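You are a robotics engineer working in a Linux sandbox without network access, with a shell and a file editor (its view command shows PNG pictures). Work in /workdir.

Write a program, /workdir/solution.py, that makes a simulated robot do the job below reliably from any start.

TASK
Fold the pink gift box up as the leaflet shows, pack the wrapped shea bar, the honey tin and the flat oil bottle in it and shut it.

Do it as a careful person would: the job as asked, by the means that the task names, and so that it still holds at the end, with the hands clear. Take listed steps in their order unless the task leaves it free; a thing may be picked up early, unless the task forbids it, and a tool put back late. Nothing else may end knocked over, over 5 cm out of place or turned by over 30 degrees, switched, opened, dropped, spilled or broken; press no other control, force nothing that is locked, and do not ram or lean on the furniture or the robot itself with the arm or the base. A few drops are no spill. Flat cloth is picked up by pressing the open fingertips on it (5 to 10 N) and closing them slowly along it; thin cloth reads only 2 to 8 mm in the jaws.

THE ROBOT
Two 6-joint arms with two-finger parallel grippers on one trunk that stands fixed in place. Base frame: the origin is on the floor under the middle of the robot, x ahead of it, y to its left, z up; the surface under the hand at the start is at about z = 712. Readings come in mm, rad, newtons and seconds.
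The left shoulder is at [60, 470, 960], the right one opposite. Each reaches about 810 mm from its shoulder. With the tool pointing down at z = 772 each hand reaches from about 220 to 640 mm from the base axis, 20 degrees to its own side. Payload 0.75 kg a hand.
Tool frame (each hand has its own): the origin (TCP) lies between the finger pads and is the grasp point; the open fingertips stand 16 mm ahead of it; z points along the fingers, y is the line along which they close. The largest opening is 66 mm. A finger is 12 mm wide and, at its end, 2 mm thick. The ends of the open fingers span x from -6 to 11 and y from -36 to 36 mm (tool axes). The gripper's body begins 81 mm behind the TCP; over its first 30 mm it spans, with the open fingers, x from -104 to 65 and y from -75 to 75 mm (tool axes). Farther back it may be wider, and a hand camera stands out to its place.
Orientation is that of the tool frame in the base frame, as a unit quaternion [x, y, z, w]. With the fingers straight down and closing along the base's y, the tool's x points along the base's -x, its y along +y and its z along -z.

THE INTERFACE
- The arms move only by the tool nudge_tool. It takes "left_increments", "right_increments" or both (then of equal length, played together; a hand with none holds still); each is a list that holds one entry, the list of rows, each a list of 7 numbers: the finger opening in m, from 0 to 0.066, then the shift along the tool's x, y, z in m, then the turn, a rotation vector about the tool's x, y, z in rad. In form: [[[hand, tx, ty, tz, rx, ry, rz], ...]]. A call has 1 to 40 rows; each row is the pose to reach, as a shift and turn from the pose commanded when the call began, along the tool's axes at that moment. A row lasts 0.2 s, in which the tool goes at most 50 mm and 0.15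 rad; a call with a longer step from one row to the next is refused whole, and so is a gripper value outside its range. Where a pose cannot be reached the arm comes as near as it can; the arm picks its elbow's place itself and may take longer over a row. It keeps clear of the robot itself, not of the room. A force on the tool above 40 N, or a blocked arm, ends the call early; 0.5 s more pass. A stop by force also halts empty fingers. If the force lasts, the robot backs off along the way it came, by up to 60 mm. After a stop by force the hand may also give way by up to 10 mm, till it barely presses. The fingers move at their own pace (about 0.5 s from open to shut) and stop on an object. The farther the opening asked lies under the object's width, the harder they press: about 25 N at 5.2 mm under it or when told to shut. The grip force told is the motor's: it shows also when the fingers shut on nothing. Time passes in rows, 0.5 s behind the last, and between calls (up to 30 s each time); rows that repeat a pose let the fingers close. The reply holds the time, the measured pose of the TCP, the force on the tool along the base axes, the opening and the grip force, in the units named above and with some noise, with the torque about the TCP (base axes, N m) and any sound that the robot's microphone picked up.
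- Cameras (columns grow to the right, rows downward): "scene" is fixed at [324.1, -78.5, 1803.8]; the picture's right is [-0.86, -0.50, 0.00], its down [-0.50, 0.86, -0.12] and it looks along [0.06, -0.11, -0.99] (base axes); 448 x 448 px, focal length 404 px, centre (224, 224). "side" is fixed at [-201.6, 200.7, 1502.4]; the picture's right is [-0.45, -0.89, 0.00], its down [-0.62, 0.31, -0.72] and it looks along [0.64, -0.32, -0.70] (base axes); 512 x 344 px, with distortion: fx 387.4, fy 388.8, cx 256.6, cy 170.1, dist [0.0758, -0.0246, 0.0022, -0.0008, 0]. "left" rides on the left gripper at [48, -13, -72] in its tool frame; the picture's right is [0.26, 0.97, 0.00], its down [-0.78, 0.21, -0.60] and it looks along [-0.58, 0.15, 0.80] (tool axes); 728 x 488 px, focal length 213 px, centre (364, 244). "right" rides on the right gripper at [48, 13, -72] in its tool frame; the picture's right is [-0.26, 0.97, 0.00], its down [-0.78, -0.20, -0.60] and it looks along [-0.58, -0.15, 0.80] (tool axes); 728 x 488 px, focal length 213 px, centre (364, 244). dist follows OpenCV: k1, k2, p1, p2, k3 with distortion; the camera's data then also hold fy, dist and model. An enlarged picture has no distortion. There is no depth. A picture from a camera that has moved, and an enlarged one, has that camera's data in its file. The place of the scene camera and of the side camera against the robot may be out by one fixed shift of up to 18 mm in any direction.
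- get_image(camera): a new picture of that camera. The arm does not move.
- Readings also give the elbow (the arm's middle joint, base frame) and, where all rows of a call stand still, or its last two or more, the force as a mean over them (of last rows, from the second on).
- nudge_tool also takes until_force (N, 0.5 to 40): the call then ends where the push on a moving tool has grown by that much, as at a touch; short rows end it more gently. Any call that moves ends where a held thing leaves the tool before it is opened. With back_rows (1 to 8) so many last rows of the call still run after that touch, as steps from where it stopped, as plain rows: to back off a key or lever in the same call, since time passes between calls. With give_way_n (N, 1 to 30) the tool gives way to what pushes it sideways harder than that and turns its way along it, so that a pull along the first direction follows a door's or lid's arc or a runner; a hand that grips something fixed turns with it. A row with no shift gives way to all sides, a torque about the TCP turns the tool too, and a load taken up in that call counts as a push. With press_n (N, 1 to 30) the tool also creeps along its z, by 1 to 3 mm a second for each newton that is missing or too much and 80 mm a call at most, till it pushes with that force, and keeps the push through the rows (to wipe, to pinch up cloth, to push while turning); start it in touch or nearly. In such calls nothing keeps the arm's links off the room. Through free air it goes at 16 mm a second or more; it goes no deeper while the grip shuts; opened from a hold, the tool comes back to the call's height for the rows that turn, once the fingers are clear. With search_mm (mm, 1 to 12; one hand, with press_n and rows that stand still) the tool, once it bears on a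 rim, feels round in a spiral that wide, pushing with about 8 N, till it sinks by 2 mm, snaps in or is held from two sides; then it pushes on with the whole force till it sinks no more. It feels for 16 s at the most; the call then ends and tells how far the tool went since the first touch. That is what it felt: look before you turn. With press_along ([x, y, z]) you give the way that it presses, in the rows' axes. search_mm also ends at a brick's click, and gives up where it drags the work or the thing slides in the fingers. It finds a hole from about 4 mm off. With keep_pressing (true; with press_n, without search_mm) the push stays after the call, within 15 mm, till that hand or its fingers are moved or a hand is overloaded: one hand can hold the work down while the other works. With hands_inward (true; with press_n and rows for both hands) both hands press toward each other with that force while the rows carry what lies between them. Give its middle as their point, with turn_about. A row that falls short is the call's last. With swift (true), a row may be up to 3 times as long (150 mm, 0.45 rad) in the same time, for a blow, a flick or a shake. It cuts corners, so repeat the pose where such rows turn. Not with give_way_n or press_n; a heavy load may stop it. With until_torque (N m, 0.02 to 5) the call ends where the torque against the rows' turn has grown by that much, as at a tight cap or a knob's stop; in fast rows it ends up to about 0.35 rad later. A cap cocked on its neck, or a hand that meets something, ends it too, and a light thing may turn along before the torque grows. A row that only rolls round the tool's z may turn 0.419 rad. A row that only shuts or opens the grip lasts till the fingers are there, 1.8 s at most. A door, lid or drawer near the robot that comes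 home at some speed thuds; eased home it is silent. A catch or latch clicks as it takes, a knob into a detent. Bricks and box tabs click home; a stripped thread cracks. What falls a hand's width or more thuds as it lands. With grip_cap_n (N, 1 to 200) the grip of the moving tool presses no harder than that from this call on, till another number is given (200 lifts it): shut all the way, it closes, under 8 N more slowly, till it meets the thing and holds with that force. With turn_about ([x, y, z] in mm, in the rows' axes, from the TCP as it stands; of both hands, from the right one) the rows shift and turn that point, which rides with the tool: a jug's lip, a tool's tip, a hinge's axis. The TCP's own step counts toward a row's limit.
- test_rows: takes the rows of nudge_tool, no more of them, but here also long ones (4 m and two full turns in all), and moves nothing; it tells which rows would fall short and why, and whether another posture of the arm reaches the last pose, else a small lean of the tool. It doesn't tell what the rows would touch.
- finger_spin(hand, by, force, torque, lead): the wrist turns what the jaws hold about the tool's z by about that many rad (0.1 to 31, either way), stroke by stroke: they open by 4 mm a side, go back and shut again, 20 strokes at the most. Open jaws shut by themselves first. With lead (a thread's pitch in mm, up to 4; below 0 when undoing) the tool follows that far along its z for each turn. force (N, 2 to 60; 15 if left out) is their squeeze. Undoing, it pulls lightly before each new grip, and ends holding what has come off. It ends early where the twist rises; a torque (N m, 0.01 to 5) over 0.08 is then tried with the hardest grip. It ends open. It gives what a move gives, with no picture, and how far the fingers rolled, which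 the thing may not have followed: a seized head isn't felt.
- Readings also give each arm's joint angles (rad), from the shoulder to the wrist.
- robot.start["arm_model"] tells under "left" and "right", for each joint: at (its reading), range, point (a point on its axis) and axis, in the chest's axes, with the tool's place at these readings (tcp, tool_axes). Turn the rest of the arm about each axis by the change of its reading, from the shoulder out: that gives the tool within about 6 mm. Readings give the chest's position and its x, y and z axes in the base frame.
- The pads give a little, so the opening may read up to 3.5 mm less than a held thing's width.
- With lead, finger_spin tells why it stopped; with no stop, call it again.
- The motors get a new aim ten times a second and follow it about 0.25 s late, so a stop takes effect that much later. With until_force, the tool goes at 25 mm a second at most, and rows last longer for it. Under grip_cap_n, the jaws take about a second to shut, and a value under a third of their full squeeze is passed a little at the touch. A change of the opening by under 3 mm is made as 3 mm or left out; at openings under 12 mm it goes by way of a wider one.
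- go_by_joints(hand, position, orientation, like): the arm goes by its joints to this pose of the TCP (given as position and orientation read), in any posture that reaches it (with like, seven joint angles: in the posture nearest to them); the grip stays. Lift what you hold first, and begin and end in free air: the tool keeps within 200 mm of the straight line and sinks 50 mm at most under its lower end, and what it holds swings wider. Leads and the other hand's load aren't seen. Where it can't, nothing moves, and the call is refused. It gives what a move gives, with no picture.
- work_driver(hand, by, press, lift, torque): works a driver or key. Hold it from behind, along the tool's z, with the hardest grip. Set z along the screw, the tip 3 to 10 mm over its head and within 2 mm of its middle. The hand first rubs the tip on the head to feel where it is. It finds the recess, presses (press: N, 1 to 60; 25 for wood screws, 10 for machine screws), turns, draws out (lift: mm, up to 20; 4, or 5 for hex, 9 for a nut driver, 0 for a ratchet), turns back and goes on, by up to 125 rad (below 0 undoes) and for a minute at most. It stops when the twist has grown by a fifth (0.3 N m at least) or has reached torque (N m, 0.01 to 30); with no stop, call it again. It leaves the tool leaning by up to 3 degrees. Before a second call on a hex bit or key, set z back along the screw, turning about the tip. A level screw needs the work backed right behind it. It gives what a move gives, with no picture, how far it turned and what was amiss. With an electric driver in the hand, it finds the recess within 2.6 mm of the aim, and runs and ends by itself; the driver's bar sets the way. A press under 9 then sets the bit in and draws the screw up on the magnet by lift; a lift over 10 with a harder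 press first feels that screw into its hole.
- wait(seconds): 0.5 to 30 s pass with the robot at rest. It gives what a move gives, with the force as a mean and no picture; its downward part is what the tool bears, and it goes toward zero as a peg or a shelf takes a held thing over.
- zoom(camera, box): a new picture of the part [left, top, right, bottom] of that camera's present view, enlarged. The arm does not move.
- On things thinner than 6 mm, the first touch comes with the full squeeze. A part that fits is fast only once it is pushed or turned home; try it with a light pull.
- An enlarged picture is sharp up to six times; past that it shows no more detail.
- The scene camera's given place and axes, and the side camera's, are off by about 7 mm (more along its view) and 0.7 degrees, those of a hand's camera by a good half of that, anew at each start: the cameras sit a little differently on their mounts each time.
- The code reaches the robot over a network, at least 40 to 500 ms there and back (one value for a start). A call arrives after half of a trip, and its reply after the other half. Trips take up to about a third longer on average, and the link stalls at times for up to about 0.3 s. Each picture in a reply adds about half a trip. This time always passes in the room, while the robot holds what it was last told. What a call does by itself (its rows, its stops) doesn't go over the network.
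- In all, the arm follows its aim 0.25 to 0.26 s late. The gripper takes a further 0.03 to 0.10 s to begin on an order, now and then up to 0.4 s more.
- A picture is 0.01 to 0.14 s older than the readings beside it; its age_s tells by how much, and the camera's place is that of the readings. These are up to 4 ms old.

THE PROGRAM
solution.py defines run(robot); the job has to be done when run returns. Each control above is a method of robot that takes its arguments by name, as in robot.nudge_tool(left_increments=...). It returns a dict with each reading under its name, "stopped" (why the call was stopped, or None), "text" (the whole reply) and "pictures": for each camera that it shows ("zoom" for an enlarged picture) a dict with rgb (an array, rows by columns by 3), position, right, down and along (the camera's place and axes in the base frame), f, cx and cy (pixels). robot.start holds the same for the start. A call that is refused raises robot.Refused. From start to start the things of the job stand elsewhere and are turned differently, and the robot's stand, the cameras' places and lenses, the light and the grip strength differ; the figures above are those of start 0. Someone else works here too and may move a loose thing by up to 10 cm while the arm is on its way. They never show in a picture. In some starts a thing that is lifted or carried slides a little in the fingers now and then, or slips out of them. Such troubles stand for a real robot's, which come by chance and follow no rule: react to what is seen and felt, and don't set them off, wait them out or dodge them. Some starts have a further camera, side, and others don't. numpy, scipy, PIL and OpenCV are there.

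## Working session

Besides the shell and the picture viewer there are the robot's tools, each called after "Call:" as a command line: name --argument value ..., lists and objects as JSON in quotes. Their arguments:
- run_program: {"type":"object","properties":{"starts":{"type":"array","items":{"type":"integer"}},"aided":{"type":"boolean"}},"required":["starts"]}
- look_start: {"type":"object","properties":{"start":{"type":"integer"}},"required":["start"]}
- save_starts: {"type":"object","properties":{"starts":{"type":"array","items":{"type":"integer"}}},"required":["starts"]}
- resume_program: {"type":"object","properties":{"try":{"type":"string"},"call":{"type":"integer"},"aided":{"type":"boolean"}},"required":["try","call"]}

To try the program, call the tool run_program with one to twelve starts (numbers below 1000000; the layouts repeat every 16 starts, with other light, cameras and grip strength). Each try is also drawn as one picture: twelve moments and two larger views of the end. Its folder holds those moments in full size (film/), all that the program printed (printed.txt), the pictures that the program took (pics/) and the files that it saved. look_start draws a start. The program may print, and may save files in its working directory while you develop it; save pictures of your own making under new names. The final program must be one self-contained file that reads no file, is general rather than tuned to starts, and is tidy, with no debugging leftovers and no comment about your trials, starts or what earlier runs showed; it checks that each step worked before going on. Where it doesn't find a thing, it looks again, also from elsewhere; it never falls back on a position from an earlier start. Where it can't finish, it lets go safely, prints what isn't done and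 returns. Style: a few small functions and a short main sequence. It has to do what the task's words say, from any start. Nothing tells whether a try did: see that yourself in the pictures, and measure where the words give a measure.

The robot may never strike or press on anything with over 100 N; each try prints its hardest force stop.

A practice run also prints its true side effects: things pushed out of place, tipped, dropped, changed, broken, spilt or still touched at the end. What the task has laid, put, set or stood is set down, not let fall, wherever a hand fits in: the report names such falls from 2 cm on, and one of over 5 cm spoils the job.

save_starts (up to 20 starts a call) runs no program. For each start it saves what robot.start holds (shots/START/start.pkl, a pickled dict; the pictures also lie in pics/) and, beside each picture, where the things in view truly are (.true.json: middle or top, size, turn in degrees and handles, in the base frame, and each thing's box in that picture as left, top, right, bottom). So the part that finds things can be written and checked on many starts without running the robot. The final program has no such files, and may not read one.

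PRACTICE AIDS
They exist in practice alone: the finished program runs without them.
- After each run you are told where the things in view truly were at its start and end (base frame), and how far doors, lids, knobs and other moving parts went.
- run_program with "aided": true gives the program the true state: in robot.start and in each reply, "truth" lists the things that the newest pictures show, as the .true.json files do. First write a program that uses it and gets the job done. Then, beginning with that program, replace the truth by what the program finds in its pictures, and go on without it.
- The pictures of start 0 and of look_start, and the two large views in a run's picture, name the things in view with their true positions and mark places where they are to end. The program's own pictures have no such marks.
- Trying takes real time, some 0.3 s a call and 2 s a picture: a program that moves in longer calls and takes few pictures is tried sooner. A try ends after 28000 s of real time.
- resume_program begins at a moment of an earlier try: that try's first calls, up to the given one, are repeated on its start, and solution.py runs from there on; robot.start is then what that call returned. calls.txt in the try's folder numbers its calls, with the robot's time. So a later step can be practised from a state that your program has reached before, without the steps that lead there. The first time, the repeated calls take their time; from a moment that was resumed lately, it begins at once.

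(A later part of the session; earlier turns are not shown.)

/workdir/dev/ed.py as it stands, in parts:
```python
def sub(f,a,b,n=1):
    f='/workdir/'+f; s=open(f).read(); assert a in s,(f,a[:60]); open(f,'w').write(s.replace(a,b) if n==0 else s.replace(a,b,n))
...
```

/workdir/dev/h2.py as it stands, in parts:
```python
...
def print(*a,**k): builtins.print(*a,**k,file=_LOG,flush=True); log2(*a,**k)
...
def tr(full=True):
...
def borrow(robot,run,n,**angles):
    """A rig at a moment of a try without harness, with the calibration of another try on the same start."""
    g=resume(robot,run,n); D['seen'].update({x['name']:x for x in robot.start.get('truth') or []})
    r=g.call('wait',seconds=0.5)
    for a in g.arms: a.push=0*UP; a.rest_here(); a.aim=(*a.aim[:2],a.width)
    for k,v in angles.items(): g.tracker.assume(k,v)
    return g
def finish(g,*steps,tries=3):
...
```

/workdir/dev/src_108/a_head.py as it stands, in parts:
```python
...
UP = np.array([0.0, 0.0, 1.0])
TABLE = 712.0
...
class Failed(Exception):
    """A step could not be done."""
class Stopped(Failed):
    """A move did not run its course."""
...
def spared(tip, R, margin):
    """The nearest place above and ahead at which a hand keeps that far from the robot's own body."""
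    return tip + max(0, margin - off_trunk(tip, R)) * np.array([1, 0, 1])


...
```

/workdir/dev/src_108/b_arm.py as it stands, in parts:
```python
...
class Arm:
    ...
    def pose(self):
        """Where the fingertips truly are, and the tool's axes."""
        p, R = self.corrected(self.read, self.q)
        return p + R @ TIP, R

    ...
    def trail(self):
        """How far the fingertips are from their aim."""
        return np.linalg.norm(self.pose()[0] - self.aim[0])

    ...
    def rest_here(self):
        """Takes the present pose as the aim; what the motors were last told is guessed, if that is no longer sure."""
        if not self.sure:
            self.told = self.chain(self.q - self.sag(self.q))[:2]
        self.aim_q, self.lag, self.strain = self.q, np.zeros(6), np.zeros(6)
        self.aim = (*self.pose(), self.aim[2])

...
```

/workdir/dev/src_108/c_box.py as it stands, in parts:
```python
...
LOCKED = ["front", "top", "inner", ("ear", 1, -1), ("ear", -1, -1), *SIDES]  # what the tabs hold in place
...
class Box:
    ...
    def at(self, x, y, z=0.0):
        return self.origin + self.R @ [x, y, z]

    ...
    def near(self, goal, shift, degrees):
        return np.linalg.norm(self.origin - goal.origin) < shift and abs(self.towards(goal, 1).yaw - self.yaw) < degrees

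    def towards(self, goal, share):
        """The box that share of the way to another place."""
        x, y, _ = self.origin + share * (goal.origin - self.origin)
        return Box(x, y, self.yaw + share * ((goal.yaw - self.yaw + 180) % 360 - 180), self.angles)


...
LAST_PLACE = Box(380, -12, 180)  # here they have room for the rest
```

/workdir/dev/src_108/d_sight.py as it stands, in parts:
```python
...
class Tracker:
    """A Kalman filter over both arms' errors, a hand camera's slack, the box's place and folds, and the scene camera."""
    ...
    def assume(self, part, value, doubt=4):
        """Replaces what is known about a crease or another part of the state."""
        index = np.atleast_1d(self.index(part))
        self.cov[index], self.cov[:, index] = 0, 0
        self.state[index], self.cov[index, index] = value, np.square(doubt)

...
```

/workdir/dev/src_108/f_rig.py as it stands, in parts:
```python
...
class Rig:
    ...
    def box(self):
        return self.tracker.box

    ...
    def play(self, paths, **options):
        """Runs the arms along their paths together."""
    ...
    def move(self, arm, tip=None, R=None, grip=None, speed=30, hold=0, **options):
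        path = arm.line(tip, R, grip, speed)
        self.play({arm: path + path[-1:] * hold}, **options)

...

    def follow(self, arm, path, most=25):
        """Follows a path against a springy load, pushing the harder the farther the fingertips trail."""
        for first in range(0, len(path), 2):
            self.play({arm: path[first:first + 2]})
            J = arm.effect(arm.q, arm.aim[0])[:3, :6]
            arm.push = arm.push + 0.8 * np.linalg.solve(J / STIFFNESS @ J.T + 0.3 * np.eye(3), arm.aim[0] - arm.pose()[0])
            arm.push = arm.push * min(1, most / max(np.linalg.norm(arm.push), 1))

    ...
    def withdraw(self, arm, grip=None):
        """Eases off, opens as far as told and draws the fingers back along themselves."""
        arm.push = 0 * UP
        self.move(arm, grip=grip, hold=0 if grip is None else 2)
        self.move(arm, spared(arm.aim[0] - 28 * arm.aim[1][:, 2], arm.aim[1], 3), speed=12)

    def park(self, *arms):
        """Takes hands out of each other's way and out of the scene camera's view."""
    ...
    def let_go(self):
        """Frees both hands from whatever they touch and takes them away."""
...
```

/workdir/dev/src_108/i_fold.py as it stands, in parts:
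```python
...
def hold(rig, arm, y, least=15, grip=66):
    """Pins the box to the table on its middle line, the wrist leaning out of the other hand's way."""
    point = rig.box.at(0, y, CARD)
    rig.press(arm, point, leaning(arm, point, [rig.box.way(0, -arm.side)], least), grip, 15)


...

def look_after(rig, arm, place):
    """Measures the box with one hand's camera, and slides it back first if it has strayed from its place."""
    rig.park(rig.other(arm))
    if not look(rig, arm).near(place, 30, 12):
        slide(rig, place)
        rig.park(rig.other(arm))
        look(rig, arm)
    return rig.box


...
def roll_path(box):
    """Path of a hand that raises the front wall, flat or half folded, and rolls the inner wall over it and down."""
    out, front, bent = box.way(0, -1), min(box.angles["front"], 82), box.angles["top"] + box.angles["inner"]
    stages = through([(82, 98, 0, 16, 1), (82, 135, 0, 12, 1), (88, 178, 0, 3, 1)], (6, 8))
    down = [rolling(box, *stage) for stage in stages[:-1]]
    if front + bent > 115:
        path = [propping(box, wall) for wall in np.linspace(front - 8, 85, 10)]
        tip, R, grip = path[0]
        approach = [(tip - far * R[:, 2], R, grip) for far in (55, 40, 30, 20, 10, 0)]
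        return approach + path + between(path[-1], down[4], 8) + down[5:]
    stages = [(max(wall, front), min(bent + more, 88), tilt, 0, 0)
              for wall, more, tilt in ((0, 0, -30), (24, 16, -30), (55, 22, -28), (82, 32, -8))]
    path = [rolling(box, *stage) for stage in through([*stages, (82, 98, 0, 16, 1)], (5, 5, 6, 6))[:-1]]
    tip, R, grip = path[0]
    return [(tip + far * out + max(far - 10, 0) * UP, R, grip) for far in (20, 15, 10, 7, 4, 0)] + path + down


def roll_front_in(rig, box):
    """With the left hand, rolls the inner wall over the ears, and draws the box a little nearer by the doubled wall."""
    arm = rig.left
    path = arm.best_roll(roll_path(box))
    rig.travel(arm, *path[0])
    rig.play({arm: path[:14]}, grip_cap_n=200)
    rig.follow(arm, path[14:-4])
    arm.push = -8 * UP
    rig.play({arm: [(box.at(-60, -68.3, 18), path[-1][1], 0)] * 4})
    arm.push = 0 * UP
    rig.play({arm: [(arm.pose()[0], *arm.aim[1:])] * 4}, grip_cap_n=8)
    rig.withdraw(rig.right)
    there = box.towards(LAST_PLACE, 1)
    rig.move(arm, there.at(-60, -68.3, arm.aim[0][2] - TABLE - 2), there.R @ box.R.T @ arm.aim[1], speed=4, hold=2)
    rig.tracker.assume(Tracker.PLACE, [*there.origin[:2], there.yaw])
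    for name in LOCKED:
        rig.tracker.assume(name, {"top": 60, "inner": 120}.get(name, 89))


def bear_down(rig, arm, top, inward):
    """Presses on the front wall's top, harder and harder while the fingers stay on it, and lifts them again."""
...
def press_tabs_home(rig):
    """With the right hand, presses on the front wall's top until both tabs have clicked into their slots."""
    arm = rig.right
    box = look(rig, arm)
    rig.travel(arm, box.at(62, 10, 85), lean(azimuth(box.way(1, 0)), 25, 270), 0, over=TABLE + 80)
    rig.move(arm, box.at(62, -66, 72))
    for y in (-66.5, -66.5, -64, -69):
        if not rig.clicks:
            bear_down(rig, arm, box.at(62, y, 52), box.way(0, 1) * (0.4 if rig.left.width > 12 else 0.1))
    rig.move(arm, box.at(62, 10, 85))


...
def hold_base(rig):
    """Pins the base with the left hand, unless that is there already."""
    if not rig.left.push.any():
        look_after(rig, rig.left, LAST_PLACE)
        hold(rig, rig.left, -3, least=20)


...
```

```bash
cd /workdir; cat src/g_look.py; sed -n '/^class Tracker/,$p' src/d_sight.py
```

```text
# ---- Looking ---------------------------------------------------------------------------------------------------------

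LEANS = np.array([lean(side, tilt, roll) for tilt in (0, 20, 40) for side in range(0, 360, 45 if tilt else 360)
                  for roll in range(0, 360, 30)])


def outlook(arm, target, far, swing, tilt, roll):
    """The pose from which a hand's camera sees a target from that far, above its fingers."""
    R = lean(azimuth(arm.points[1] - target) + swing, tilt, roll)
    return target - R @ (far * unit([-0.08, 0, 1]) + arm.eye), R, 0


def in_sight(arm, eye, points):
    """For each lean of the hand, the share of the points that show above the fingers."""
    x, y, z = ((points - eye) @ LEANS).T
    rise = (0.97 * x - 0.26 * arm.side * y) / np.maximum(z, 1)
    return np.mean((-0.38 < rise) & (rise < 0.2) & (abs(y) < 1.2 * z) & past_deck(eye, points - eye)[:, None], axis=0)


def outlooks(rig, arm, wanted, around, slant=0 * UP):
    """Poses within reach that show the wanted points at about that slant, and many of those around; the best first."""
    effort, rated = 0.1 * np.linalg.norm(turn_of(arm.aim[1].T @ LEANS), axis=1), []
    for far, x, y in product((400, 340, 280), (0, -0.3, 0.3), (0, -0.3, 0.3)):
        eye = wanted.mean(0) + far * unit(UP + slant + [x, y, 0])
        merits = 2 * in_sight(arm, eye, wanted) + 1.5 * in_sight(arm, eye, around) - effort
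        merits -= 3 * abs(slant[:2] @ [x, y]) + 0.3 * np.hypot(x, y) + far / 600
        rated += [(merit, (eye - R @ arm.eye, R, 0)) for merit, R in zip(merits, LEANS)]
    return (pose for _, pose in sorted(rated, key=lambda entry: -entry[0])
            if arm.stretch(pose) < 0.97 and gap([pose], [rig.other(arm).aim]) > 50 and arm.room([pose]) > 0.1)


def view_of(rig, arm, wanted, around, slant=0 * UP, choice=0):
    """Takes a picture of the wanted points from the best pose, or from a later choice."""
    poses = list(islice(outlooks(rig, arm, wanted, around, slant), choice + 1))
    if not poses:
        raise Failed(f"the {arm.name} camera cannot be brought there")
    rig.travel(arm, *poses[-1])
    return rig.picture(arm)


def find_box(rig):
    """Searches the whole table for the box, with the scene camera and, failing that, with the hands' cameras."""
    for arm in (None, rig.right, rig.left):
        if arm:
            rig.park(rig.other(arm))
            rig.travel(arm, *outlook(arm, np.array([380, 100 * arm.side - 100, TABLE]), 450, 0, 25, 90 * arm.side))
        view = rig.picture(arm) if arm else rig.overview(400, -120, 420)
        rig.tracker.search(view, range(0, 360, 4))
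        if rig.tracker.fit([view]):
            return
    raise Failed("the box is not to be seen")


def look(rig, arm, *loose):
    """Measures anew where the box lies and how far the named creases stand; returns the box."""
    for choice in (0, 20, 0, 50):
        box = rig.box
        faces = dict(zip(box.frames(), box.faces()[::2]))
        wanted = np.vstack([faces[name] for name in loose or faces])
        way = loose and box.way(*((-1, 0) if "lid" in loose else PANELS[loose[0]][2]))
        slants = [-0.7 * way, 0.45 * way] if loose else [0 * UP]
        views = [view_of(rig, arm, wanted, box.rims()[::8], slant, choice) for slant in slants]
        rig.tracker.loosen(loose)
        if rig.tracker.update(views, loose):
            return rig.box
        if choice == 20 and not rig.other(arm).push.any():
            find_box(rig)
    raise Failed("the box's edges are not to be made out")


def calibrate(rig):
    """Finds the flat blank, and learns from views of it how far each arm's readings are off."""
    find_box(rig)
    for arm in rig.arms:
        seen = 0
        for far, swing, tilt, roll in ((380, 0, 20, 90), (300, 35, 35, 180), (300, -35, 35, 270), (330, 0, 25, 0),
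                                       (260, -20, 15, 225), (260, 20, 15, 45), (340, 0, 30, 315), (340, 0, 25, 135)):
            target = rig.box.at(0, 60) + [0, 60 * arm.side, 0]
            poses = [outlook(arm, target, far, swing, tilt + more, roll) for more in (0, 10, 20)]
            poses = [pose for pose in poses if arm.room([pose]) > 0.1]
            if poses and seen < 6:
                rig.travel(arm, *poses[0])
                seen += rig.tracker.update([rig.picture(arm)])
        if seen < 3:
            raise Failed(f"the {arm.name} camera does not show the blank")
        rig.park(arm)


def find_items(rig):
    """Finds the things from above, and those that don't show there with the left hand's camera."""
    view = rig.overview(440, 10, 400)
    rig.tracker.loosen(())
    rig.tracker.update([view])
    missing = [item for item in rig.items if not item.find(view, np.array([450, 10]), 320, rig.items)]
    for spot in ((380, 130), (380, -20), (550, 130), (530, -20), (400, -170)):
        if missing:
            target = np.array([*spot, TABLE])
            closer = view_of(rig, rig.left, target[None], target + [(x, y, 0) for x, y in disc(90)])
            missing = [item for item in missing if not item.find(closer, target, 160, rig.items)]
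    if missing:
        raise Failed(f"the {missing[0].name} is not to be seen")
    return view
class Tracker:
    """A Kalman filter over both arms' errors, a hand camera's slack, the box's place and folds, and the scene camera."""

    SLACK, PLACE, FOLDS, SCENE = slice(36, 42), slice(42, 45), slice(45, -6), slice(-6, None)

    def __init__(self, arms):
        self.state = np.zeros(51 + len(CREASES))
        self.parts = {arm: slice(18 * i, 18 * i + 18) for i, arm in enumerate(arms)}
        for arm, part in self.parts.items():
            arm.error = self.state[part]
        arm_doubt = np.r_[np.radians([1, 1, 1, 2, 2, 2]), [4] * 3, [0.005] * 3, [4] * 3, [0.007] * 3]
        self.cov = np.diag(np.r_[arm_doubt, arm_doubt, [1] * 9, [0.3] * len(CREASES), [12] * 3, [0.012] * 3] ** 2)

    @property
    def box(self):
        return Box(*self.state[self.PLACE], dict(zip(CREASES, self.state[self.FOLDS])))

    def index(self, part):
        return np.arange(len(self.state))[45 + CREASES.index(part) if part in CREASES else part]

    def assume(self, part, value, doubt=4):
        """Replaces what is known about a crease or another part of the state."""
        index = np.atleast_1d(self.index(part))
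        self.cov[index], self.cov[:, index] = 0, 0
        self.state[index], self.cov[index, index] = value, np.square(doubt)

    def place(self, view):
        view.place(self.state[self.SLACK if view.arm else self.SCENE])

    def search(self, view, yaws):
        """Finds the box anywhere on the table, at one of these turns."""
        middle, box, found = np.array([380, -60]), self.box, []
        seen = view.plan(view.evidence, middle, 600, 3, TABLE)
        for yaw in yaws:
            faces = [(view.position + (face - view.position) * (TABLE - view.position[2]) / (face[:, 2:] - view.position[2]))
                     for face in Box(*box.origin[:2], yaw, box.angles).faces()]
            shape = drawn([(face - box.origin)[:, :2] / 3 + 110.5 for face in faces], (221, 221))
            _, score, _, at = cv2.minMaxLoc(cv2.matchTemplate(seen, shape.astype(np.float32), cv2.TM_CCORR))
            found.append((score, *(middle - 270 + 3 * np.array(at)), yaw))
        self.assume(self.PLACE, max(found)[1:], [20, 20, 4])

    def scan(self, views, names, expected):
        """Finds roughly how far the named creases are folded."""
        box, trust = self.box, 0 if "lid" in names else 12  # the lines printed on the lid look like edges

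        def merit(angles):
            box.angles.update(zip(names, angles))
            rims = box.rims()
            card = sum(cv2.sumElems(view.evidence * view.shadow(box))[0] for view in views)
            lines = sum(sample(view.lines, view.project(rims)).sum() for view in views)
            return card + trust * lines - abs(angles - expected).sum()

        steps = np.arange(-30 * (names[0][0] == "ear"), {"inner": 127, "lid": 93}.get(names[-1], 115), 3.0 * len(names))
        return max(product(steps, repeat=len(names)), key=merit)

    def outline(self, view):
        """Pixels of the box's outline, the outward normal at each, and how the state moves them along it."""
        box, rows, edge_on = self.box, [], []
        covered = view.shadow(box)
        for name, (R, shift, creases) in box.frames().items():
            facing = unit(view.position - shift) @ R[:, 2]
            points = RIMS[name][:, :3] @ R.T + shift + np.sign(facing) * CARD / 2 * R[:, 2]
            edge_on += [view.project(points)] * int(abs(facing) < 0.12)
            out = RIMS[name][:, 3:] @ R.T
            across = np.cross(np.cross(out, R[:, 2]), points - view.position)
            across *= (np.sign((across * out).sum(1)) / np.linalg.norm(across @ view.axes[:, :2], axis=1))[:, None]
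            depth = (points - view.position) @ view.axes[:, 2]
            pull = across * view.f / np.maximum(depth, 5)[:, None]
            J = np.zeros((len(points), len(self.state)))
            J[:, self.SLACK if view.arm else self.SCENE] = -np.c_[pull, np.cross(points - view.position, pull)]
            J[:, self.PLACE] = np.c_[pull[:, :2], np.radians(np.cross(points - box.origin, pull)[:, 2])]
            for crease, (point, axis) in creases.items():
                J[:, self.index(crease)] = np.radians(np.cross(points - point, pull) @ axis)
            rows.append((view.project(points), across @ view.axes[:, :2], J, np.linalg.norm(pull, axis=1), depth))
        pixels, normals, J, scale, depth = map(np.concatenate, zip(*rows))
        if view.arm:
            J[:, self.parts[view.arm]] = J[:, self.SLACK] @ np.c_[
                view.arm.effect(view.reading[1], view.position), np.kron(np.eye(2), view.tool)]
        keep = (depth > 30) & (pixels > 4).all(1) & (pixels < np.array(covered.shape[::-1]) - 4).all(1)
        keep &= sample(view.free, pixels) > sample(cv2.dilate(drawn(edge_on, covered.shape), np.ones((7, 7))), pixels)
        for beyond in (2 + 2.5 * scale, 4 + 4 * scale):
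            keep &= sample(covered, pixels + beyond[:, None] * normals) == 0
        return pixels[keep], normals[keep], J[keep], scale[keep]

    def misfit(self, view, reach):
        """How far the card's edges lie from the outline, how much each counts, and how the state moves them."""
        self.place(view)
        pixels, normals, J, scale = self.outline(view)
        misses, found = view.edges(pixels, normals, reach)
        return misses, found / (1 + (5 * misses / reach) ** 2) / (max(reach / 4, 1) ** 2 + scale ** 2), J

    def fit(self, views, loose=()):
        """Fits the state to the card's edges; keeps the result and returns True if the pictures bear it out."""
        self.assume(self.SLACK, 0, np.repeat([0.5, 0.002], 3))
        before, prior, known = self.state.copy(), self.state.copy(), np.linalg.inv(self.cov)
        folds = [self.index(name) for name in loose]
        for reach in (30, 20, 20, 12, 9, 8, 5, 4, 3, 3):
            if loose and reach == 9:
                self.state[folds] = prior[folds] = self.scan(views, loose, before[folds])
            misses, weights, J = map(np.concatenate, zip(*[self.misfit(view, reach) for view in views]))
            if reach > 9:
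                weights *= ~J[:, folds].any(1)
            information = known + J.T @ (J * weights[:, None])
            self.state += np.linalg.solve(information, J.T @ (weights * misses) + known @ (prior - self.state))
        holes, spill = np.max([view.mismatch(self.box) for view in views], axis=0)
        surprise = (self.state - prior) @ known @ (self.state - prior)
        if ((weights > 0) & (abs(misses) < 1.5)).sum() > 40 and holes < 0.25 and spill < 0.2 and surprise < 60:
            self.cov = np.linalg.inv(information)
            return True
        self.state[:] = before
        for view in views:
            self.place(view)
        return False

    def loosen(self, loose):
        """Allows for what the hands may have done to the box since it was last seen."""
        self.assume(self.PLACE, self.state[self.PLACE], np.maximum(self.cov.diagonal()[self.PLACE] ** 0.5, [12, 12, 4]))
        angles = self.box.angles
        firm = LOCKED if angles["front"] > 85 else ()
        for name, angle in angles.items():
            self.assume(name, angle, 4 if name in loose else 0.2 if name in firm else 1 if abs(angle) < 5 else 2)

    def update(self, views, loose=()):
        """Fits the box where it was, or else wherever the pictures show it."""
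        if self.fit(views, loose):
            return True
        place = self.state[self.PLACE].copy()
        self.search(views[0], place[2] + np.arange(-48, 49, 4))
        if self.fit(views, loose):
            return True
        self.assume(self.PLACE, place, [12, 12, 4])
        return False
```

```bash
cd /workdir; grep -n "PLACE\b.*=\|^LOCKED" src/c_box.py src/a_head.py; cat dev/ed.py; python3 - <<'E'
import sys; sys.path.insert(0,'dev')
from ed import sub
sub('src/f_rig.py','''    def follow(self, arm, path, most=25):
        """Follows a path against a springy load, pushing the harder the farther the fingertips trail."""
        for first in range(0, len(path), 2):
            self.play({arm: path[first:first + 2]})
''','''    def insist(self, arm, path, **options):
        """Follows a path to its end even if the card slides in the jaws, and keeps both hands pushing."""
        other = self.other(arm)
        aim, pushes = other.aim, (arm.push, other.push)
        for _ in range(3):
            try:
                return self.play({arm: path, other: [aim]} if other.aim is not aim else {arm: path}, **options)
            except Stopped as stop:
                if "left the tool" not in str(stop):
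                    raise
                (arm.push, other.push), path = pushes, path[-1:] * 2
        raise Stopped("the card keeps sliding out of the jaws")

    def follow(self, arm, path, most=25):
        """Follows a path against a springy load, pushing the harder the farther the fingertips trail."""
        for first in range(0, len(path), 2):
            self.insist(arm, path[first:first + 2])
''')
sub('src/f_rig.py','''                    arm.push = 0 * UP
                    self.move(arm, arm.aim[0] + 3 * UP, grip=min(66, arm.width + 14), hold=2)
                    self.move(arm, spared(arm.aim[0] + 20 * UP - 15 * arm.aim[1][:, 2], arm.aim[1], 12), grip=66, speed=5)
''','''                    arm.push = 0 * UP
                    grip = arm.width if arm.width < 14 and arm.squeeze < 1 else 66  # narrow, empty jaws catch on nothing
                    self.move(arm, arm.aim[0] + 3 * UP, grip=min(grip, arm.width + 14), hold=2)
                    self.move(arm, spared(arm.aim[0] + 20 * UP - 15 * arm.aim[1][:, 2], arm.aim[1], 12), grip=grip, speed=5)
''')
sub('src/i_fold.py','''def roll_front_in(rig, box):''','''def assume_front(rig, *angles):
    """Tells the tracker how the front wall, its top and the inner wall stand."""
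    for name, angle in zip(("front", "top", "inner"), angles):
        rig.tracker.assume(name, angle)


def roll_front_in(rig, box):''')
sub('src/i_fold.py','''    rig.play({arm: path[:14]}, grip_cap_n=200)
    rig.follow(arm, path[14:-4])
    arm.push = -8 * UP
    rig.play({arm: [(box.at(-60, -68.3, 18), path[-1][1], 0)] * 4})
    arm.push = 0 * UP
    rig.play({arm: [(arm.pose()[0], *arm.aim[1:])] * 4}, grip_cap_n=8)
    rig.withdraw(rig.right)
    there = box.towards(LAST_PLACE, 1)
    rig.move(arm, there.at(-60, -68.3, arm.aim[0][2] - TABLE - 2), there.R @ box.R.T @ arm.aim[1], speed=4, hold=2)
    rig.tracker.assume(Tracker.PLACE, [*there.origin[:2], there.yaw])
    for name in LOCKED:
        rig.tracker.assume(name, {"top": 60, "inner": 120}.get(name, 89))
''','''    rig.play({arm: path[:14]}, grip_cap_n=200)
    assume_front(rig, 48, 10, 72)  # as the wall springs back if it is let go
    rig.follow(arm, path[14:-4])
    arm.push = -8 * UP
    rig.insist(arm, [(box.at(-60, -68.3, 18), path[-1][1], 0)] * 4)
    arm.push = 0 * UP
    rig.insist(arm, [(arm.pose()[0], *arm.aim[1:])] * 4, grip_cap_n=8)
    rig.withdraw(rig.right)
    there = box.towards(LAST_PLACE, 1)
    rig.move(arm, there.at(-60, -68.3, arm.aim[0][2] - TABLE - 2), there.R @ box.R.T @ arm.aim[1], speed=4, hold=2)
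    rig.tracker.assume(Tracker.PLACE, [*there.origin[:2], there.yaw])
    for name in LOCKED:
        rig.tracker.assume(name, 89)
    assume_front(rig, 89, 60, 120)
''')
sub('src/i_fold.py','''    if not rig.clicks:
        raise Failed("the front wall's tabs have not taken")
''','''    if not rig.clicks:
        assume_front(rig, 50, 30, 80)
        raise Failed("the front wall's tabs have not taken")
''')
sub('src/i_fold.py','''def look_after(rig, arm, place):''','''def look_after(rig, arm, place, slack=30):''')
sub('src/i_fold.py','''near(place, 30, 12)''','''near(place, slack, 12)''')
sub('src/i_fold.py','''        look_after(rig, rig.left, LAST_PLACE)
        hold(rig, rig.left, -3, least=20)''','''        look_after(rig, rig.left, LAST_PLACE, 18)
        hold(rig, rig.left, -3, least=20)''')
E
dev/x.sh <<'E'
def run(robot):
    g=borrow(robot,'110_start137',459)
    for a in g.arms: a.sure=False; a.rest_here(); a.aim=(*a.aim[:2],a.width)
    assume_front(g,48,10,72)
    print(tr())
    g.let_go(); print(tr())
    finish(g,lock_front,tries=1)
E
```

```text
src/c_box.py:46:LOCKED = ["front", "top", "inner", ("ear", 1, -1), ("ear", -1, -1), *SIDES]  # what the tabs hold in place
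src/c_box.py:108:SIDE_PLACE = Box(385, -105, 180)  # here the right hand reaches both sides
src/c_box.py:109:WORKPLACE = Box(362, -24, 180)  # here the hands reach the ears and the front wall
src/c_box.py:110:LAST_PLACE = Box(380, -12, 180)  # here they have room for the rest
def sub(f,a,b,n=1):
    f='/workdir/'+f; s=open(f).read(); assert a in s,(f,a[:60]); open(f,'w').write(s.replace(a,b) if n==0 else s.replace(a,b,n))
def cut(f,start,end,new):
    f='/workdir/'+f; s=open(f).read(); i=s.index(start); j=s.index(end,i) if end else len(s); open(f,'w').write(s[:i]+new+s[j:])
```

Call:
resume_program --try "109_start137" --call 475 --aided true

```text
start 137: the program ran to its end; ended at 1384 s after 90 calls; force stops 0; side effects: none; picture: runs/112_start137/film.png
truly, at the start (base frame, mm): pink gift box middle [328.0, -71.0, 713.0], turned 154.0 degrees; wrapped shea bar middle [330.0, 143.0, 722.0], turned -8.0 degrees; pink gift box inside top [327.0, -72.0, 715.0], turned 154.0 degrees; honey tin middle [547.0, -70.0, 722.0], turned -81.0 degrees; flat oil bottle middle [590.0, 99.0, 721.0], turned -30.0 degrees; pink gift box back wall middle [286.0, -157.0, 713.0], turned to -0.0 degrees (shut 90.0, open 0.0); pink gift box left side middle [428.0, -119.0, 713.0], turned to 0.0 degrees (shut 90.0, open 0.0); pink gift box left back ear middle [386.0, -205.0, 713.0], turned to 0.0 degrees (shut 90.0, open 0.0); pink gift box inner wall middle [393.0, 64.0, 713.0], turned to 0.0 degrees (shut 90.0, open 0.0); pink gift box right front ear middle [271.0, 65.0, 713.0], turned to -0.0 degrees (shut 90.0, open 0.0); pink gift box wall top middle [382.0, 40.0, 713.0], turned to -0.0 degrees (shut 90.0, open 0.0); pink gift box front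 wall middle [370.0, 15.0, 713.0], turned to -0.0 degrees (shut 90.0, open 0.0); blue dish middle [346.0, 220.0, 719.0], turned 0.0 degrees; pink gift box lid middle [247.0, -239.0, 713.0], turned to 0.0 degrees (shut 90.0, open 0.0); pink gift box right side middle [228.0, -23.0, 713.0], turned to 0.0 degrees (shut 90.0, open 0.0); pink gift box right back ear middle [187.0, -109.0, 713.0], turned to 0.0 degrees (shut 90.0, open 0.0)
truly, at the end (base frame, mm): pink gift box middle [372.0, -7.0, 714.0], turned 174.0 degrees; wrapped shea bar middle [516.0, 145.0, 722.0], turned 115.0 degrees; pink gift box inside top [371.0, -9.0, 715.0], turned 174.0 degrees; honey tin middle [599.0, -130.0, 722.0], turned -89.0 degrees; flat oil bottle middle [590.0, 99.0, 721.0], turned -30.0 degrees; beeswax candle middle [246.0, 335.0, 732.0], turned 0.0 degrees; red candle cup middle [246.0, 415.0, 727.0], turned 0.0 degrees; white bowl middle [406.0, 350.0, 744.0], turned 0.0 degrees; copper spoon middle [246.0, 558.0, 720.0], turned 90.0 degrees; warmer base middle [396.0, 540.0, 722.0], turned -90.0 degrees; blue dish middle [346.0, 220.0, 719.0], turned 0.0 degrees; pink gift box lid flap middle [345.0, -278.0, 714.0], turned to 0.3 degrees (shut 90.0, open 0.0); pink gift box right lid wing middle [254.0, -186.0, 714.0], turned to 1.4 degrees (shut 90.0, open 0.0); pink gift box lid middle [354.0, -192.0, 714.0], turned to 0.0 degrees (shut 90.0, open 0.0); pink gift box inner wall middle [381.0, 86.0, 774.0], turned to 76.6 degrees (shut 90.0, open 0.0); pink gift box wall top middle [382.0, 98.0, 752.0], turned to 0.7 degrees (shut 90.0, open 0.0)
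truly, parts that move: pink gift box back wall turns from 90 (shut) to 0 (open) degrees: -0 at the start, -0.9 to 5.7 on the way, -0.1 at the end; pink gift box left side turns from 90 (shut) to 0 (open) degrees: 0 at the start, 0 to 91.6 on the way, 85.6 at the end; pink gift box left back ear turns from 90 (shut) to 0 (open) degrees: 0 at the start, 0 to 85.7 on the way, 85.4 at the end; pink gift box inner wall turns from 90 (shut) to 0 (open) degrees: 0 at the start, 0 to 131.9 on the way, 76.6 at the end; pink gift box right front ear turns from 90 (shut) to 0 (open) degrees: -0 at the start, -0 to 94.7 on the way, 88.6 at the end; pink gift box wall top turns from 90 (shut) to 0 (open) degrees: -0 at the start, -6.9 to 7.2 on the way, 0.7 at the end; pink gift box front wall turns from 90 (shut) to 0 (open) degrees: -0 at the start, -0 to 87.6 on the way, 49.1 at the end; pink gift box lid turns from 90 (shut) to 0 (open) degrees: 0 at the start, -0.2 to 0.3 on the way, 0 at the end
```

```bash
cd /workdir; cat runs/112_start137/log2.txt | grep -vE "fit .* True|travel/" | sed -E 's/(tin|bottle|bar)\([^)]*\)?//g; s/ +/ /g' | cut -c1-170 | head -130
```

```text
(361 -18 713 y180 t0) LS=86 RS=86 LFE=87 RFE=88 LBE=86 RBE=85 FW=48 WT=2 IW=72
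461 L 1170s let_go/run [-64.8 -63. 76.7] e [-4.7 4.2 9.8] F [ 4 -3 -1] w 65.6 0N (361 -18 713 y180 t0) LS=86 RS=86 FW=48 IW=72 
462 L 1172s let_go/run [-63. -65.1 111.1] e [-2.8 2. 9.1] F [ 0 0 -2] w 65.6 0N 
463 R 1173s let_go/run [ 0.5 33.9 11.1] e [ 1.2 0.2 -0.6] F [ 2 2 -3] w 12.1 0N (361 -18 714 y180 t0) FW=47
464 R 1175s let_go/run [ 0.7 42.8 42.6] e [ 1.3 0.5 -1.4] F [ 1 2 -3] w 12.1 0N 
(361 -18 714 y180 t0) LS=86 RS=86 LFE=87 RFE=88 LBE=86 RBE=85 FW=47 WT=2 IW=72
===== lock_front call 471 (361 -18 714 y180 t0) LS=86 RS=86 LFE=87 RFE=88 LBE=86 RBE=85 FW=47 WT=2 IW=72
471 1209s look right FW IW (364 -22 y179) err [ 3.6 -4.8] -0.7 FW=48/47 WT=10/2 IW=65/72
478 R 1218s touch/press [ 1.2 189.4 10.1] e [ 1.2 -0.6 0.1] F [-2 -1 2] w 66.0 0N 
479 R 1219s touch/press [ 0.8 188.6 6.1] e [ 0.8 -1.4 3.1] F [-5 -6 15] w 65.6 0N 
480 R 1220s press/hold [ 0.4 188.2 5.8] e [ 0.4 -1.8 -0.3] F [ 2 1 18] w 65.6 0N (361 -18 713 y180 t0)
476 1220s hold right 190 
481 R 1221s withdraw/travel [ -0.5 187.4 8.8] e [-0.5 -2.6 2.7] F [ 0 0 -3] w 66.0 0N (361 -17 714 y180 t0)
482 R 1223s withdraw/travel [ -1.4 197.9 33. ] e [-1.4 0.6 -0.2] F [ 3 1 -3] w 66.0 0N 
480 1233s look right (365 -21 y179) err [ 4.2 -4.2] -0.6 WT=10/2 IW=65/72
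488 R 1245s touch/press [ 1.4 36.3 9.9] e [ 1.4 1.3 -0.1] F [-2 -2 3] w 12.1 0N 
489 R 1246s touch/press [-0.4 32.9 8.2] e [-0.4 -2.1 5.2] F [-4 -5 14] w 12.1 0N (363 -14 713 y180 t0)
490 R 1247s press/hold [-0.4 32.8 8. ] e [-0.4 -2.2 -0.2] F [ 5 7 12] w 12.1 0N FW=46
485 1247s hold right 35 
492 L 1257s roll_front_in/lock_front [-60.3 -59.8 50.8] e [-0.3 -3.4 -1.4] F [-3 4 -1] w 66.0 1N FW=66
493 L 1258s insist/follow [-61.7 -55.7 50.4] e [-1.7 -5.1 -3.4] F [-4 5 2] w 66.0 1N FW=73
494 L 1260s insist/follow [-64.8 -64.6 41.7] e [ -4.8 -10.5 -9.4] F [-2 6 0] w 45.9 21N (364 -17 715 y179 t1) LS=85 FW=61 WT=-7 IW=111 BW=1
495 L 1261s insist/follow [-64.9 -60. 46.9] e [-4.9 -2.5 -1.6] F [-2 7 -2] w 45.9 20N (364 -17 718 y179 t3) FW=66 WT=-6 BW=4
496 L 1263s insist/follow [-64.1 -59. 48.8] e [-4.1 1.9 3. ] F [ 0 6 -5] w 45.6 20N (364 -17 720 y179 t5) FW=67 WT=-2 BW=5
497 L 1264s insist/follow [-62.9 -58.9 47.1] e [-2.9 5.5 3.9] F [ 1 2 -6] w 45.6 19N (363 -17 720 y180 t6) LS=86 LFE=90 RFE=91 FW=71 WT=3 BW=6
498 L 1265s insist/follow [-60.2 -63. 39.6] e [-0.2 1.9 3.3] F [ 5 -2 -2] w 45.2 32N (361 -16 717 y-180 t3) LS=88 RS=89 LFE=88 RFE=89 FW=70 IW=115 BW=3
499 L 1266s insist/follow [-58.9 -64.5 31.6] e [1.1 0.5 1.3] F [2 1 2] w 45.1 32N (360 -16 713 y-180 t0) LS=89 RS=90 LFE=89 RFE=90 FW=72 WT=4 IW=116 BW=0
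500 L 1267s insist/follow [-58.9 -64.5 31.5] e [1.1 0.8 3.9] F [0 4 5] w 45.1 32N 
501 L 1268s insist/roll_front_in [-59.9 -59.8 21.1] e [0.1 8.5 3.1] F [ 0 -4 15] w 41.3 31N LS=92 RS=92 LFE=94 RFE=95 FW=78 WT=2 IW=120
502 L 1270s insist/roll_front_in [-59.9 -56.5 16.8] e [-0. 3.3 -4.3] F [-6 6 2] w 41.1 6N LS=87 RS=87 LFE=89 RFE=90 FW=82 WT=4 IW=116
503 R 1271s withdraw/roll_front_in [ 3.3 34.5 9.2] e [ 3.3 -0.5 1. ] F [ 0 -1 -2] w 12.1 0N (360 -16 714 y-180 t0) RFE=89
504 R 1272s withdraw/roll_front_in [ 0.1 51.3 32. ] e [0.1 0.3 0.9] F [ 2 3 -3] w 12.1 0N (360 -17 714 y-180 t0)
505 L 1274s roll_front_in/lock_front [-74.1 -78.3 19.6] e [-0.1 0. 0.5] F [ 5 -6 -3] w 41.1 6N (374 6 715 y-180 t1) FW=81 BW=1
490 1274s roll_front_in (374 6 715 y-180 t1) LS=87 RS=87 LFE=89 RFE=89 LBE=86 RBE=85 FW=81 WT=4 IW=116 BW=1
505 1284s look right (376 2 y180) err [ 1.4 -4.4] 0.4 FW=89/81 WT=60/4
510 R 1292s press_tabs_home/lock_front [ 63.9 -65.7 72.4] e [1.9 0.3 0.4] F [-2 -6 1] w 0.0 6N 
511 R 1293s bear_down/press_tabs_home [ 63.6 -69.4 64.4] e [ 1.6 -2.9 2.4] F [ 0 -3 1] w 0.0 6N 
512 R 1294s bear_down/press_tabs_home [ 63.1 -70.9 59.8] e [ 1.1 -4.4 4.8] F [-1 -2 2] w 0.0 7N (376 7 717 y180 t2) IW=117
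513 R 1296s bear_down/press_tabs_home [ 63.1 -66.1 56.7] e [1.1 0.4 1.7] F [ 1 8 15] w 0.0 6N (377 7 717 y180 t2) WT=4 BW=0
515 R 1300s bear_down/press_tabs_home [ 61.3 -55.3 49.3] e [-0.7 11.2 -5.7] F [-3 3 19] w 0.0 6N (377 8 717 y-180 t2) LS=90 RS=90 FW=84 WT=7 IW=124
518 R 1310s bear_down/press_tabs_home [ 50.3 -33.7 23.5] e [-2.7 2.1 -0.4] F [ 2 7 -2] w 0.0 6N (375 12 719 y177 t4) LS=89 RS=89 FW=87 IW=129 RW=1
519 R 1312s bear_down/press_tabs_home [ 51.3 -31.4 68.7] e [-1.7 4.4 -3.3] F [ 0 0 -2] w 0.0 7N (375 11 720 y177 t4)
520 R 1314s bear_down/press_tabs_home [ 63.1 -65.9 62.1] e [1.1 0.6 0.1] F [-2 -6 0] w 0.0 6N 
521 R 1315s bear_down/press_tabs_home [ 62.8 -67.1 54.2] e [ 0.8 -0.6 -0.8] F [-3 -5 2] w 0.0 7N 
522 R 1316s bear_down/press_tabs_home [ 58.2 -45.6 32.5] e [ -3.8 20.9 -22.5] F [-2 -5 3] w 0.0 7N (374 12 721 y176 t4) IW=130 BW=-1
525 R 1326s bear_down/press_tabs_home [ 57. -47.9 33.8] e [-1.2 -2.4 2.2] F [ 2 8 -2] w 0.0 6N (375 12 721 y176 t5) IW=131
526 R 1328s bear_down/press_tabs_home [ 56.8 -46.1 73.4] e [-1.4 -0.6 1.4] F [ 1 6 -1] w 0.0 7N 
527 R 1329s bear_down/press_tabs_home [ 64.4 -63.7 60.9] e [ 2.4 0.3 -1.1] F [-1 -6 0] w 0.0 6N 
528 R 1331s bear_down/press_tabs_home [ 63.7 -64.9 54.3] e [ 1.7 -0.9 -0.7] F [-2 -6 2] w 0.0 7N 
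529 R 1332s bear_down/press_tabs_home [ 56.9 -43.2 32.7] e [ -5.1 20.8 -22.3] F [0 1 1] w 0.0 6N 
532 R 1342s bear_down/press_tabs_home [ 56.6 -41.7 30.5] e [-1. -0.3 -0.1] F [ 2 7 -3] w 0.0 6N (375 12 722 y176 t5) BW=0
533 R 1344s bear_down/press_tabs_home [ 58. -37.9 68.9] e [ 0.4 3.4 -3.1] F [ 1 0 -2] w 0.0 6N 
534 R 1345s bear_down/press_tabs_home [ 65.4 -70. 61.4] e [ 3.4 -1. -0.6] F [-2 -6 1] w 0.0 7N 
535 R 1347s bear_down/press_tabs_home [ 65.9 -69.8 53.6] e [ 3.9 -0.8 -1.4] F [-2 -6 2] w 0.0 7N FW=88 IW=132
536 R 1348s bear_down/press_tabs_home [ 55.4 -48.8 33.8] e [ -6.6 20.2 -21.2] F [0 0 2] w 0.0 6N (375 13 722 y176 t5) LBE=85 WT=6
539 R 1358s bear_down/press_tabs_home [ 55. -48. 33.3] e [-0.7 -0.9 1.4] F [ 2 6 -2] w 0.0 6N (376 13 722 y176 t5)
540 R 1360s bear_down/press_tabs_home [ 55.1 -47. 73.2] e [-0.5 0.1 1.2] F [ 0 2 -1] w 0.0 6N 
541 R 1361s press_tabs_home/lock_front [59.4 11.3 85.2] e [-2.6 1.3 0.2] F [ 2 5 -2] w 0.0 6N 
505 1361s press_tabs_home (376 13 722 y176 t5) LS=89 RS=89 LFE=89 RFE=89 LBE=85 RBE=85 FW=88 WT=6 IW=132 RW=1
543 L 1368s withdraw/lock_front [-68.2 -55.6 26.7] e [-4.3 -2.3 7.6] F [-1 1 0] w 34.9 5N 
544 L 1370s withdraw/lock_front [-64.8 -59.2 44.2] e [-0.9 -5.9 -2.9] F [ 1 -2 -3] w 34.9 5N (373 16 740 y176 t4) BW=-1
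Trouble lock_front the front wall's tabs have not taken
545 L 1371s let_go/attempt [-64.4 -59.2 46.5] e [ 0.4 0. -0.7] F [ 5 -5 -2] w 49.0 0N (372 -7 714 y174 t1) LS=86 RS=86 LFE=87 FW=54 WT=1 IW=77 BW=1
546 L 1373s let_go/attempt [-66. -58.3 84.8] e [-1.1 0.7 2.5] F [ 1 0 -2] w 66.0 0N (372 -7 714 y174 t0) FW=49 BW=0
547 R 1374s let_go/attempt [117.5 402.7 293.2] e [-1.3 -0.2 1.7] F [-2 -1 -2] w 13.9 0N 
548 R 1376s let_go/attempt [118.3 402.9 327. ] e [-0.5 0. 0.5] F [ 0 0 -3] w 66.0 0N 
GAVE UP
===== end call 549 1383s real 99s (372 -7 714 y174 t0) LS=86 RS=86 LFE=87 RFE=89 LBE=85 RBE=85 FW=49 WT=1 IW=77 RW=1
```

```bash
cd /workdir; sed -i 's/if front + bent > 115:/if front + bent > 145:/' src/i_fold.py; dev/x.sh <<'E'
def run(robot):
    g=borrow(robot,'110_start137',459)
    for a in g.arms: a.sure=False; a.rest_here(); a.aim=(*a.aim[:2],a.width)
    assume_front(g,48,10,72)
    print(tr())
    g.let_go(); print(tr())
    finish(g,lock_front,tries=1)
E
```

```text
(no output)
```

Call:
resume_program --try "109_start137" --call 475 --aided true

```text
start 137: the program ran to its end; ended at 1466 s after 134 calls; force stops 0; side effects: none; picture: runs/113_start137/film.png
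truly, at the start (base frame, mm): pink gift box middle [328.0, -71.0, 713.0], turned 154.0 degrees; wrapped shea bar middle [330.0, 143.0, 722.0], turned -8.0 degrees; pink gift box inside top [327.0, -72.0, 715.0], turned 154.0 degrees; honey tin middle [547.0, -70.0, 722.0], turned -81.0 degrees; flat oil bottle middle [590.0, 99.0, 721.0], turned -30.0 degrees; pink gift box back wall middle [286.0, -157.0, 713.0], turned to -0.0 degrees (shut 90.0, open 0.0); pink gift box left side middle [428.0, -119.0, 713.0], turned to 0.0 degrees (shut 90.0, open 0.0); pink gift box left back ear middle [386.0, -205.0, 713.0], turned to 0.0 degrees (shut 90.0, open 0.0); pink gift box inner wall middle [393.0, 64.0, 713.0], turned to 0.0 degrees (shut 90.0, open 0.0); pink gift box right front ear middle [271.0, 65.0, 713.0], turned to -0.0 degrees (shut 90.0, open 0.0); pink gift box wall top middle [382.0, 40.0, 713.0], turned to -0.0 degrees (shut 90.0, open 0.0); pink gift box front wall middle [370.0, 15.0, 713.0], turned to -0.0 degrees (shut 90.0, open 0.0); blue dish middle [346.0, 220.0, 719.0], turned 0.0 degrees; pink gift box lid middle [247.0, -239.0, 713.0], turned to 0.0 degrees (shut 90.0, open 0.0); pink gift box right side middle [228.0, -23.0, 713.0], turned to 0.0 degrees (shut 90.0, open 0.0); pink gift box right back ear middle [187.0, -109.0, 713.0], turned to 0.0 degrees (shut 90.0, open 0.0)
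truly, at the end (base frame, mm): pink gift box middle [380.0, 6.0, 714.0], turned -180.0 degrees; wrapped shea bar middle [516.0, 145.0, 722.0], turned 115.0 degrees; pink gift box inside top [380.0, 4.0, 715.0], turned -180.0 degrees; honey tin middle [599.0, -130.0, 722.0], turned -89.0 degrees; flat oil bottle middle [590.0, 99.0, 721.0], turned -30.0 degrees; beeswax candle middle [246.0, 335.0, 732.0], turned 0.0 degrees; red candle cup middle [246.0, 415.0, 727.0], turned 0.0 degrees; white bowl middle [406.0, 350.0, 744.0], turned 0.0 degrees; copper spoon middle [246.0, 558.0, 720.0], turned 90.0 degrees; warmer base middle [396.0, 540.0, 722.0], turned -90.0 degrees; blue dish middle [346.0, 220.0, 719.0], turned 0.0 degrees; pink gift box lid flap middle [381.0, -266.0, 714.0], turned to 0.1 degrees (shut 90.0, open 0.0); pink gift box right lid wing middle [280.0, -184.0, 714.0], turned to 0.3 degrees (shut 90.0, open 0.0); pink gift box inner wall middle [379.0, 104.0, 765.0], turned to 91.7 degrees (shut 90.0, open 0.0); pink gift box wall top middle [379.0, 117.0, 746.0], turned to 3.1 degrees (shut 90.0, open 0.0); pink gift box lid middle [380.0, -180.0, 713.0], turned to 0.0 degrees (shut 90.0, open 0.0)
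truly, parts that move: pink gift box back wall turns from 90 (shut) to 0 (open) degrees: -0 at the start, -0.4 to 0.9 on the way, -0 at the end; pink gift box left side turns from 90 (shut) to 0 (open) degrees: 0 at the start, 0 to 90.9 on the way, 84.1 at the end; pink gift box left back ear turns from 90 (shut) to 0 (open) degrees: 0 at the start, 0 to 85.7 on the way, 85.5 at the end; pink gift box inner wall turns from 90 (shut) to 0 (open) degrees: 0 at the start, 0 to 153.5 on the way, 91.7 at the end; pink gift box right front ear turns from 90 (shut) to 0 (open) degrees: -0 at the start, -0 to 106.1 on the way, 88 at the end; pink gift box wall top turns from 90 (shut) to 0 (open) degrees: -0 at the start, -0 to 9 on the way, 3.1 at the end; pink gift box front wall turns from 90 (shut) to 0 (open) degrees: -0 at the start, -0 to 73.5 on the way, 38.8 at the end; pink gift box lid turns from 90 (shut) to 0 (open) degrees: 0 at the start, -0.2 to 0 on the way, 0 at the end
```

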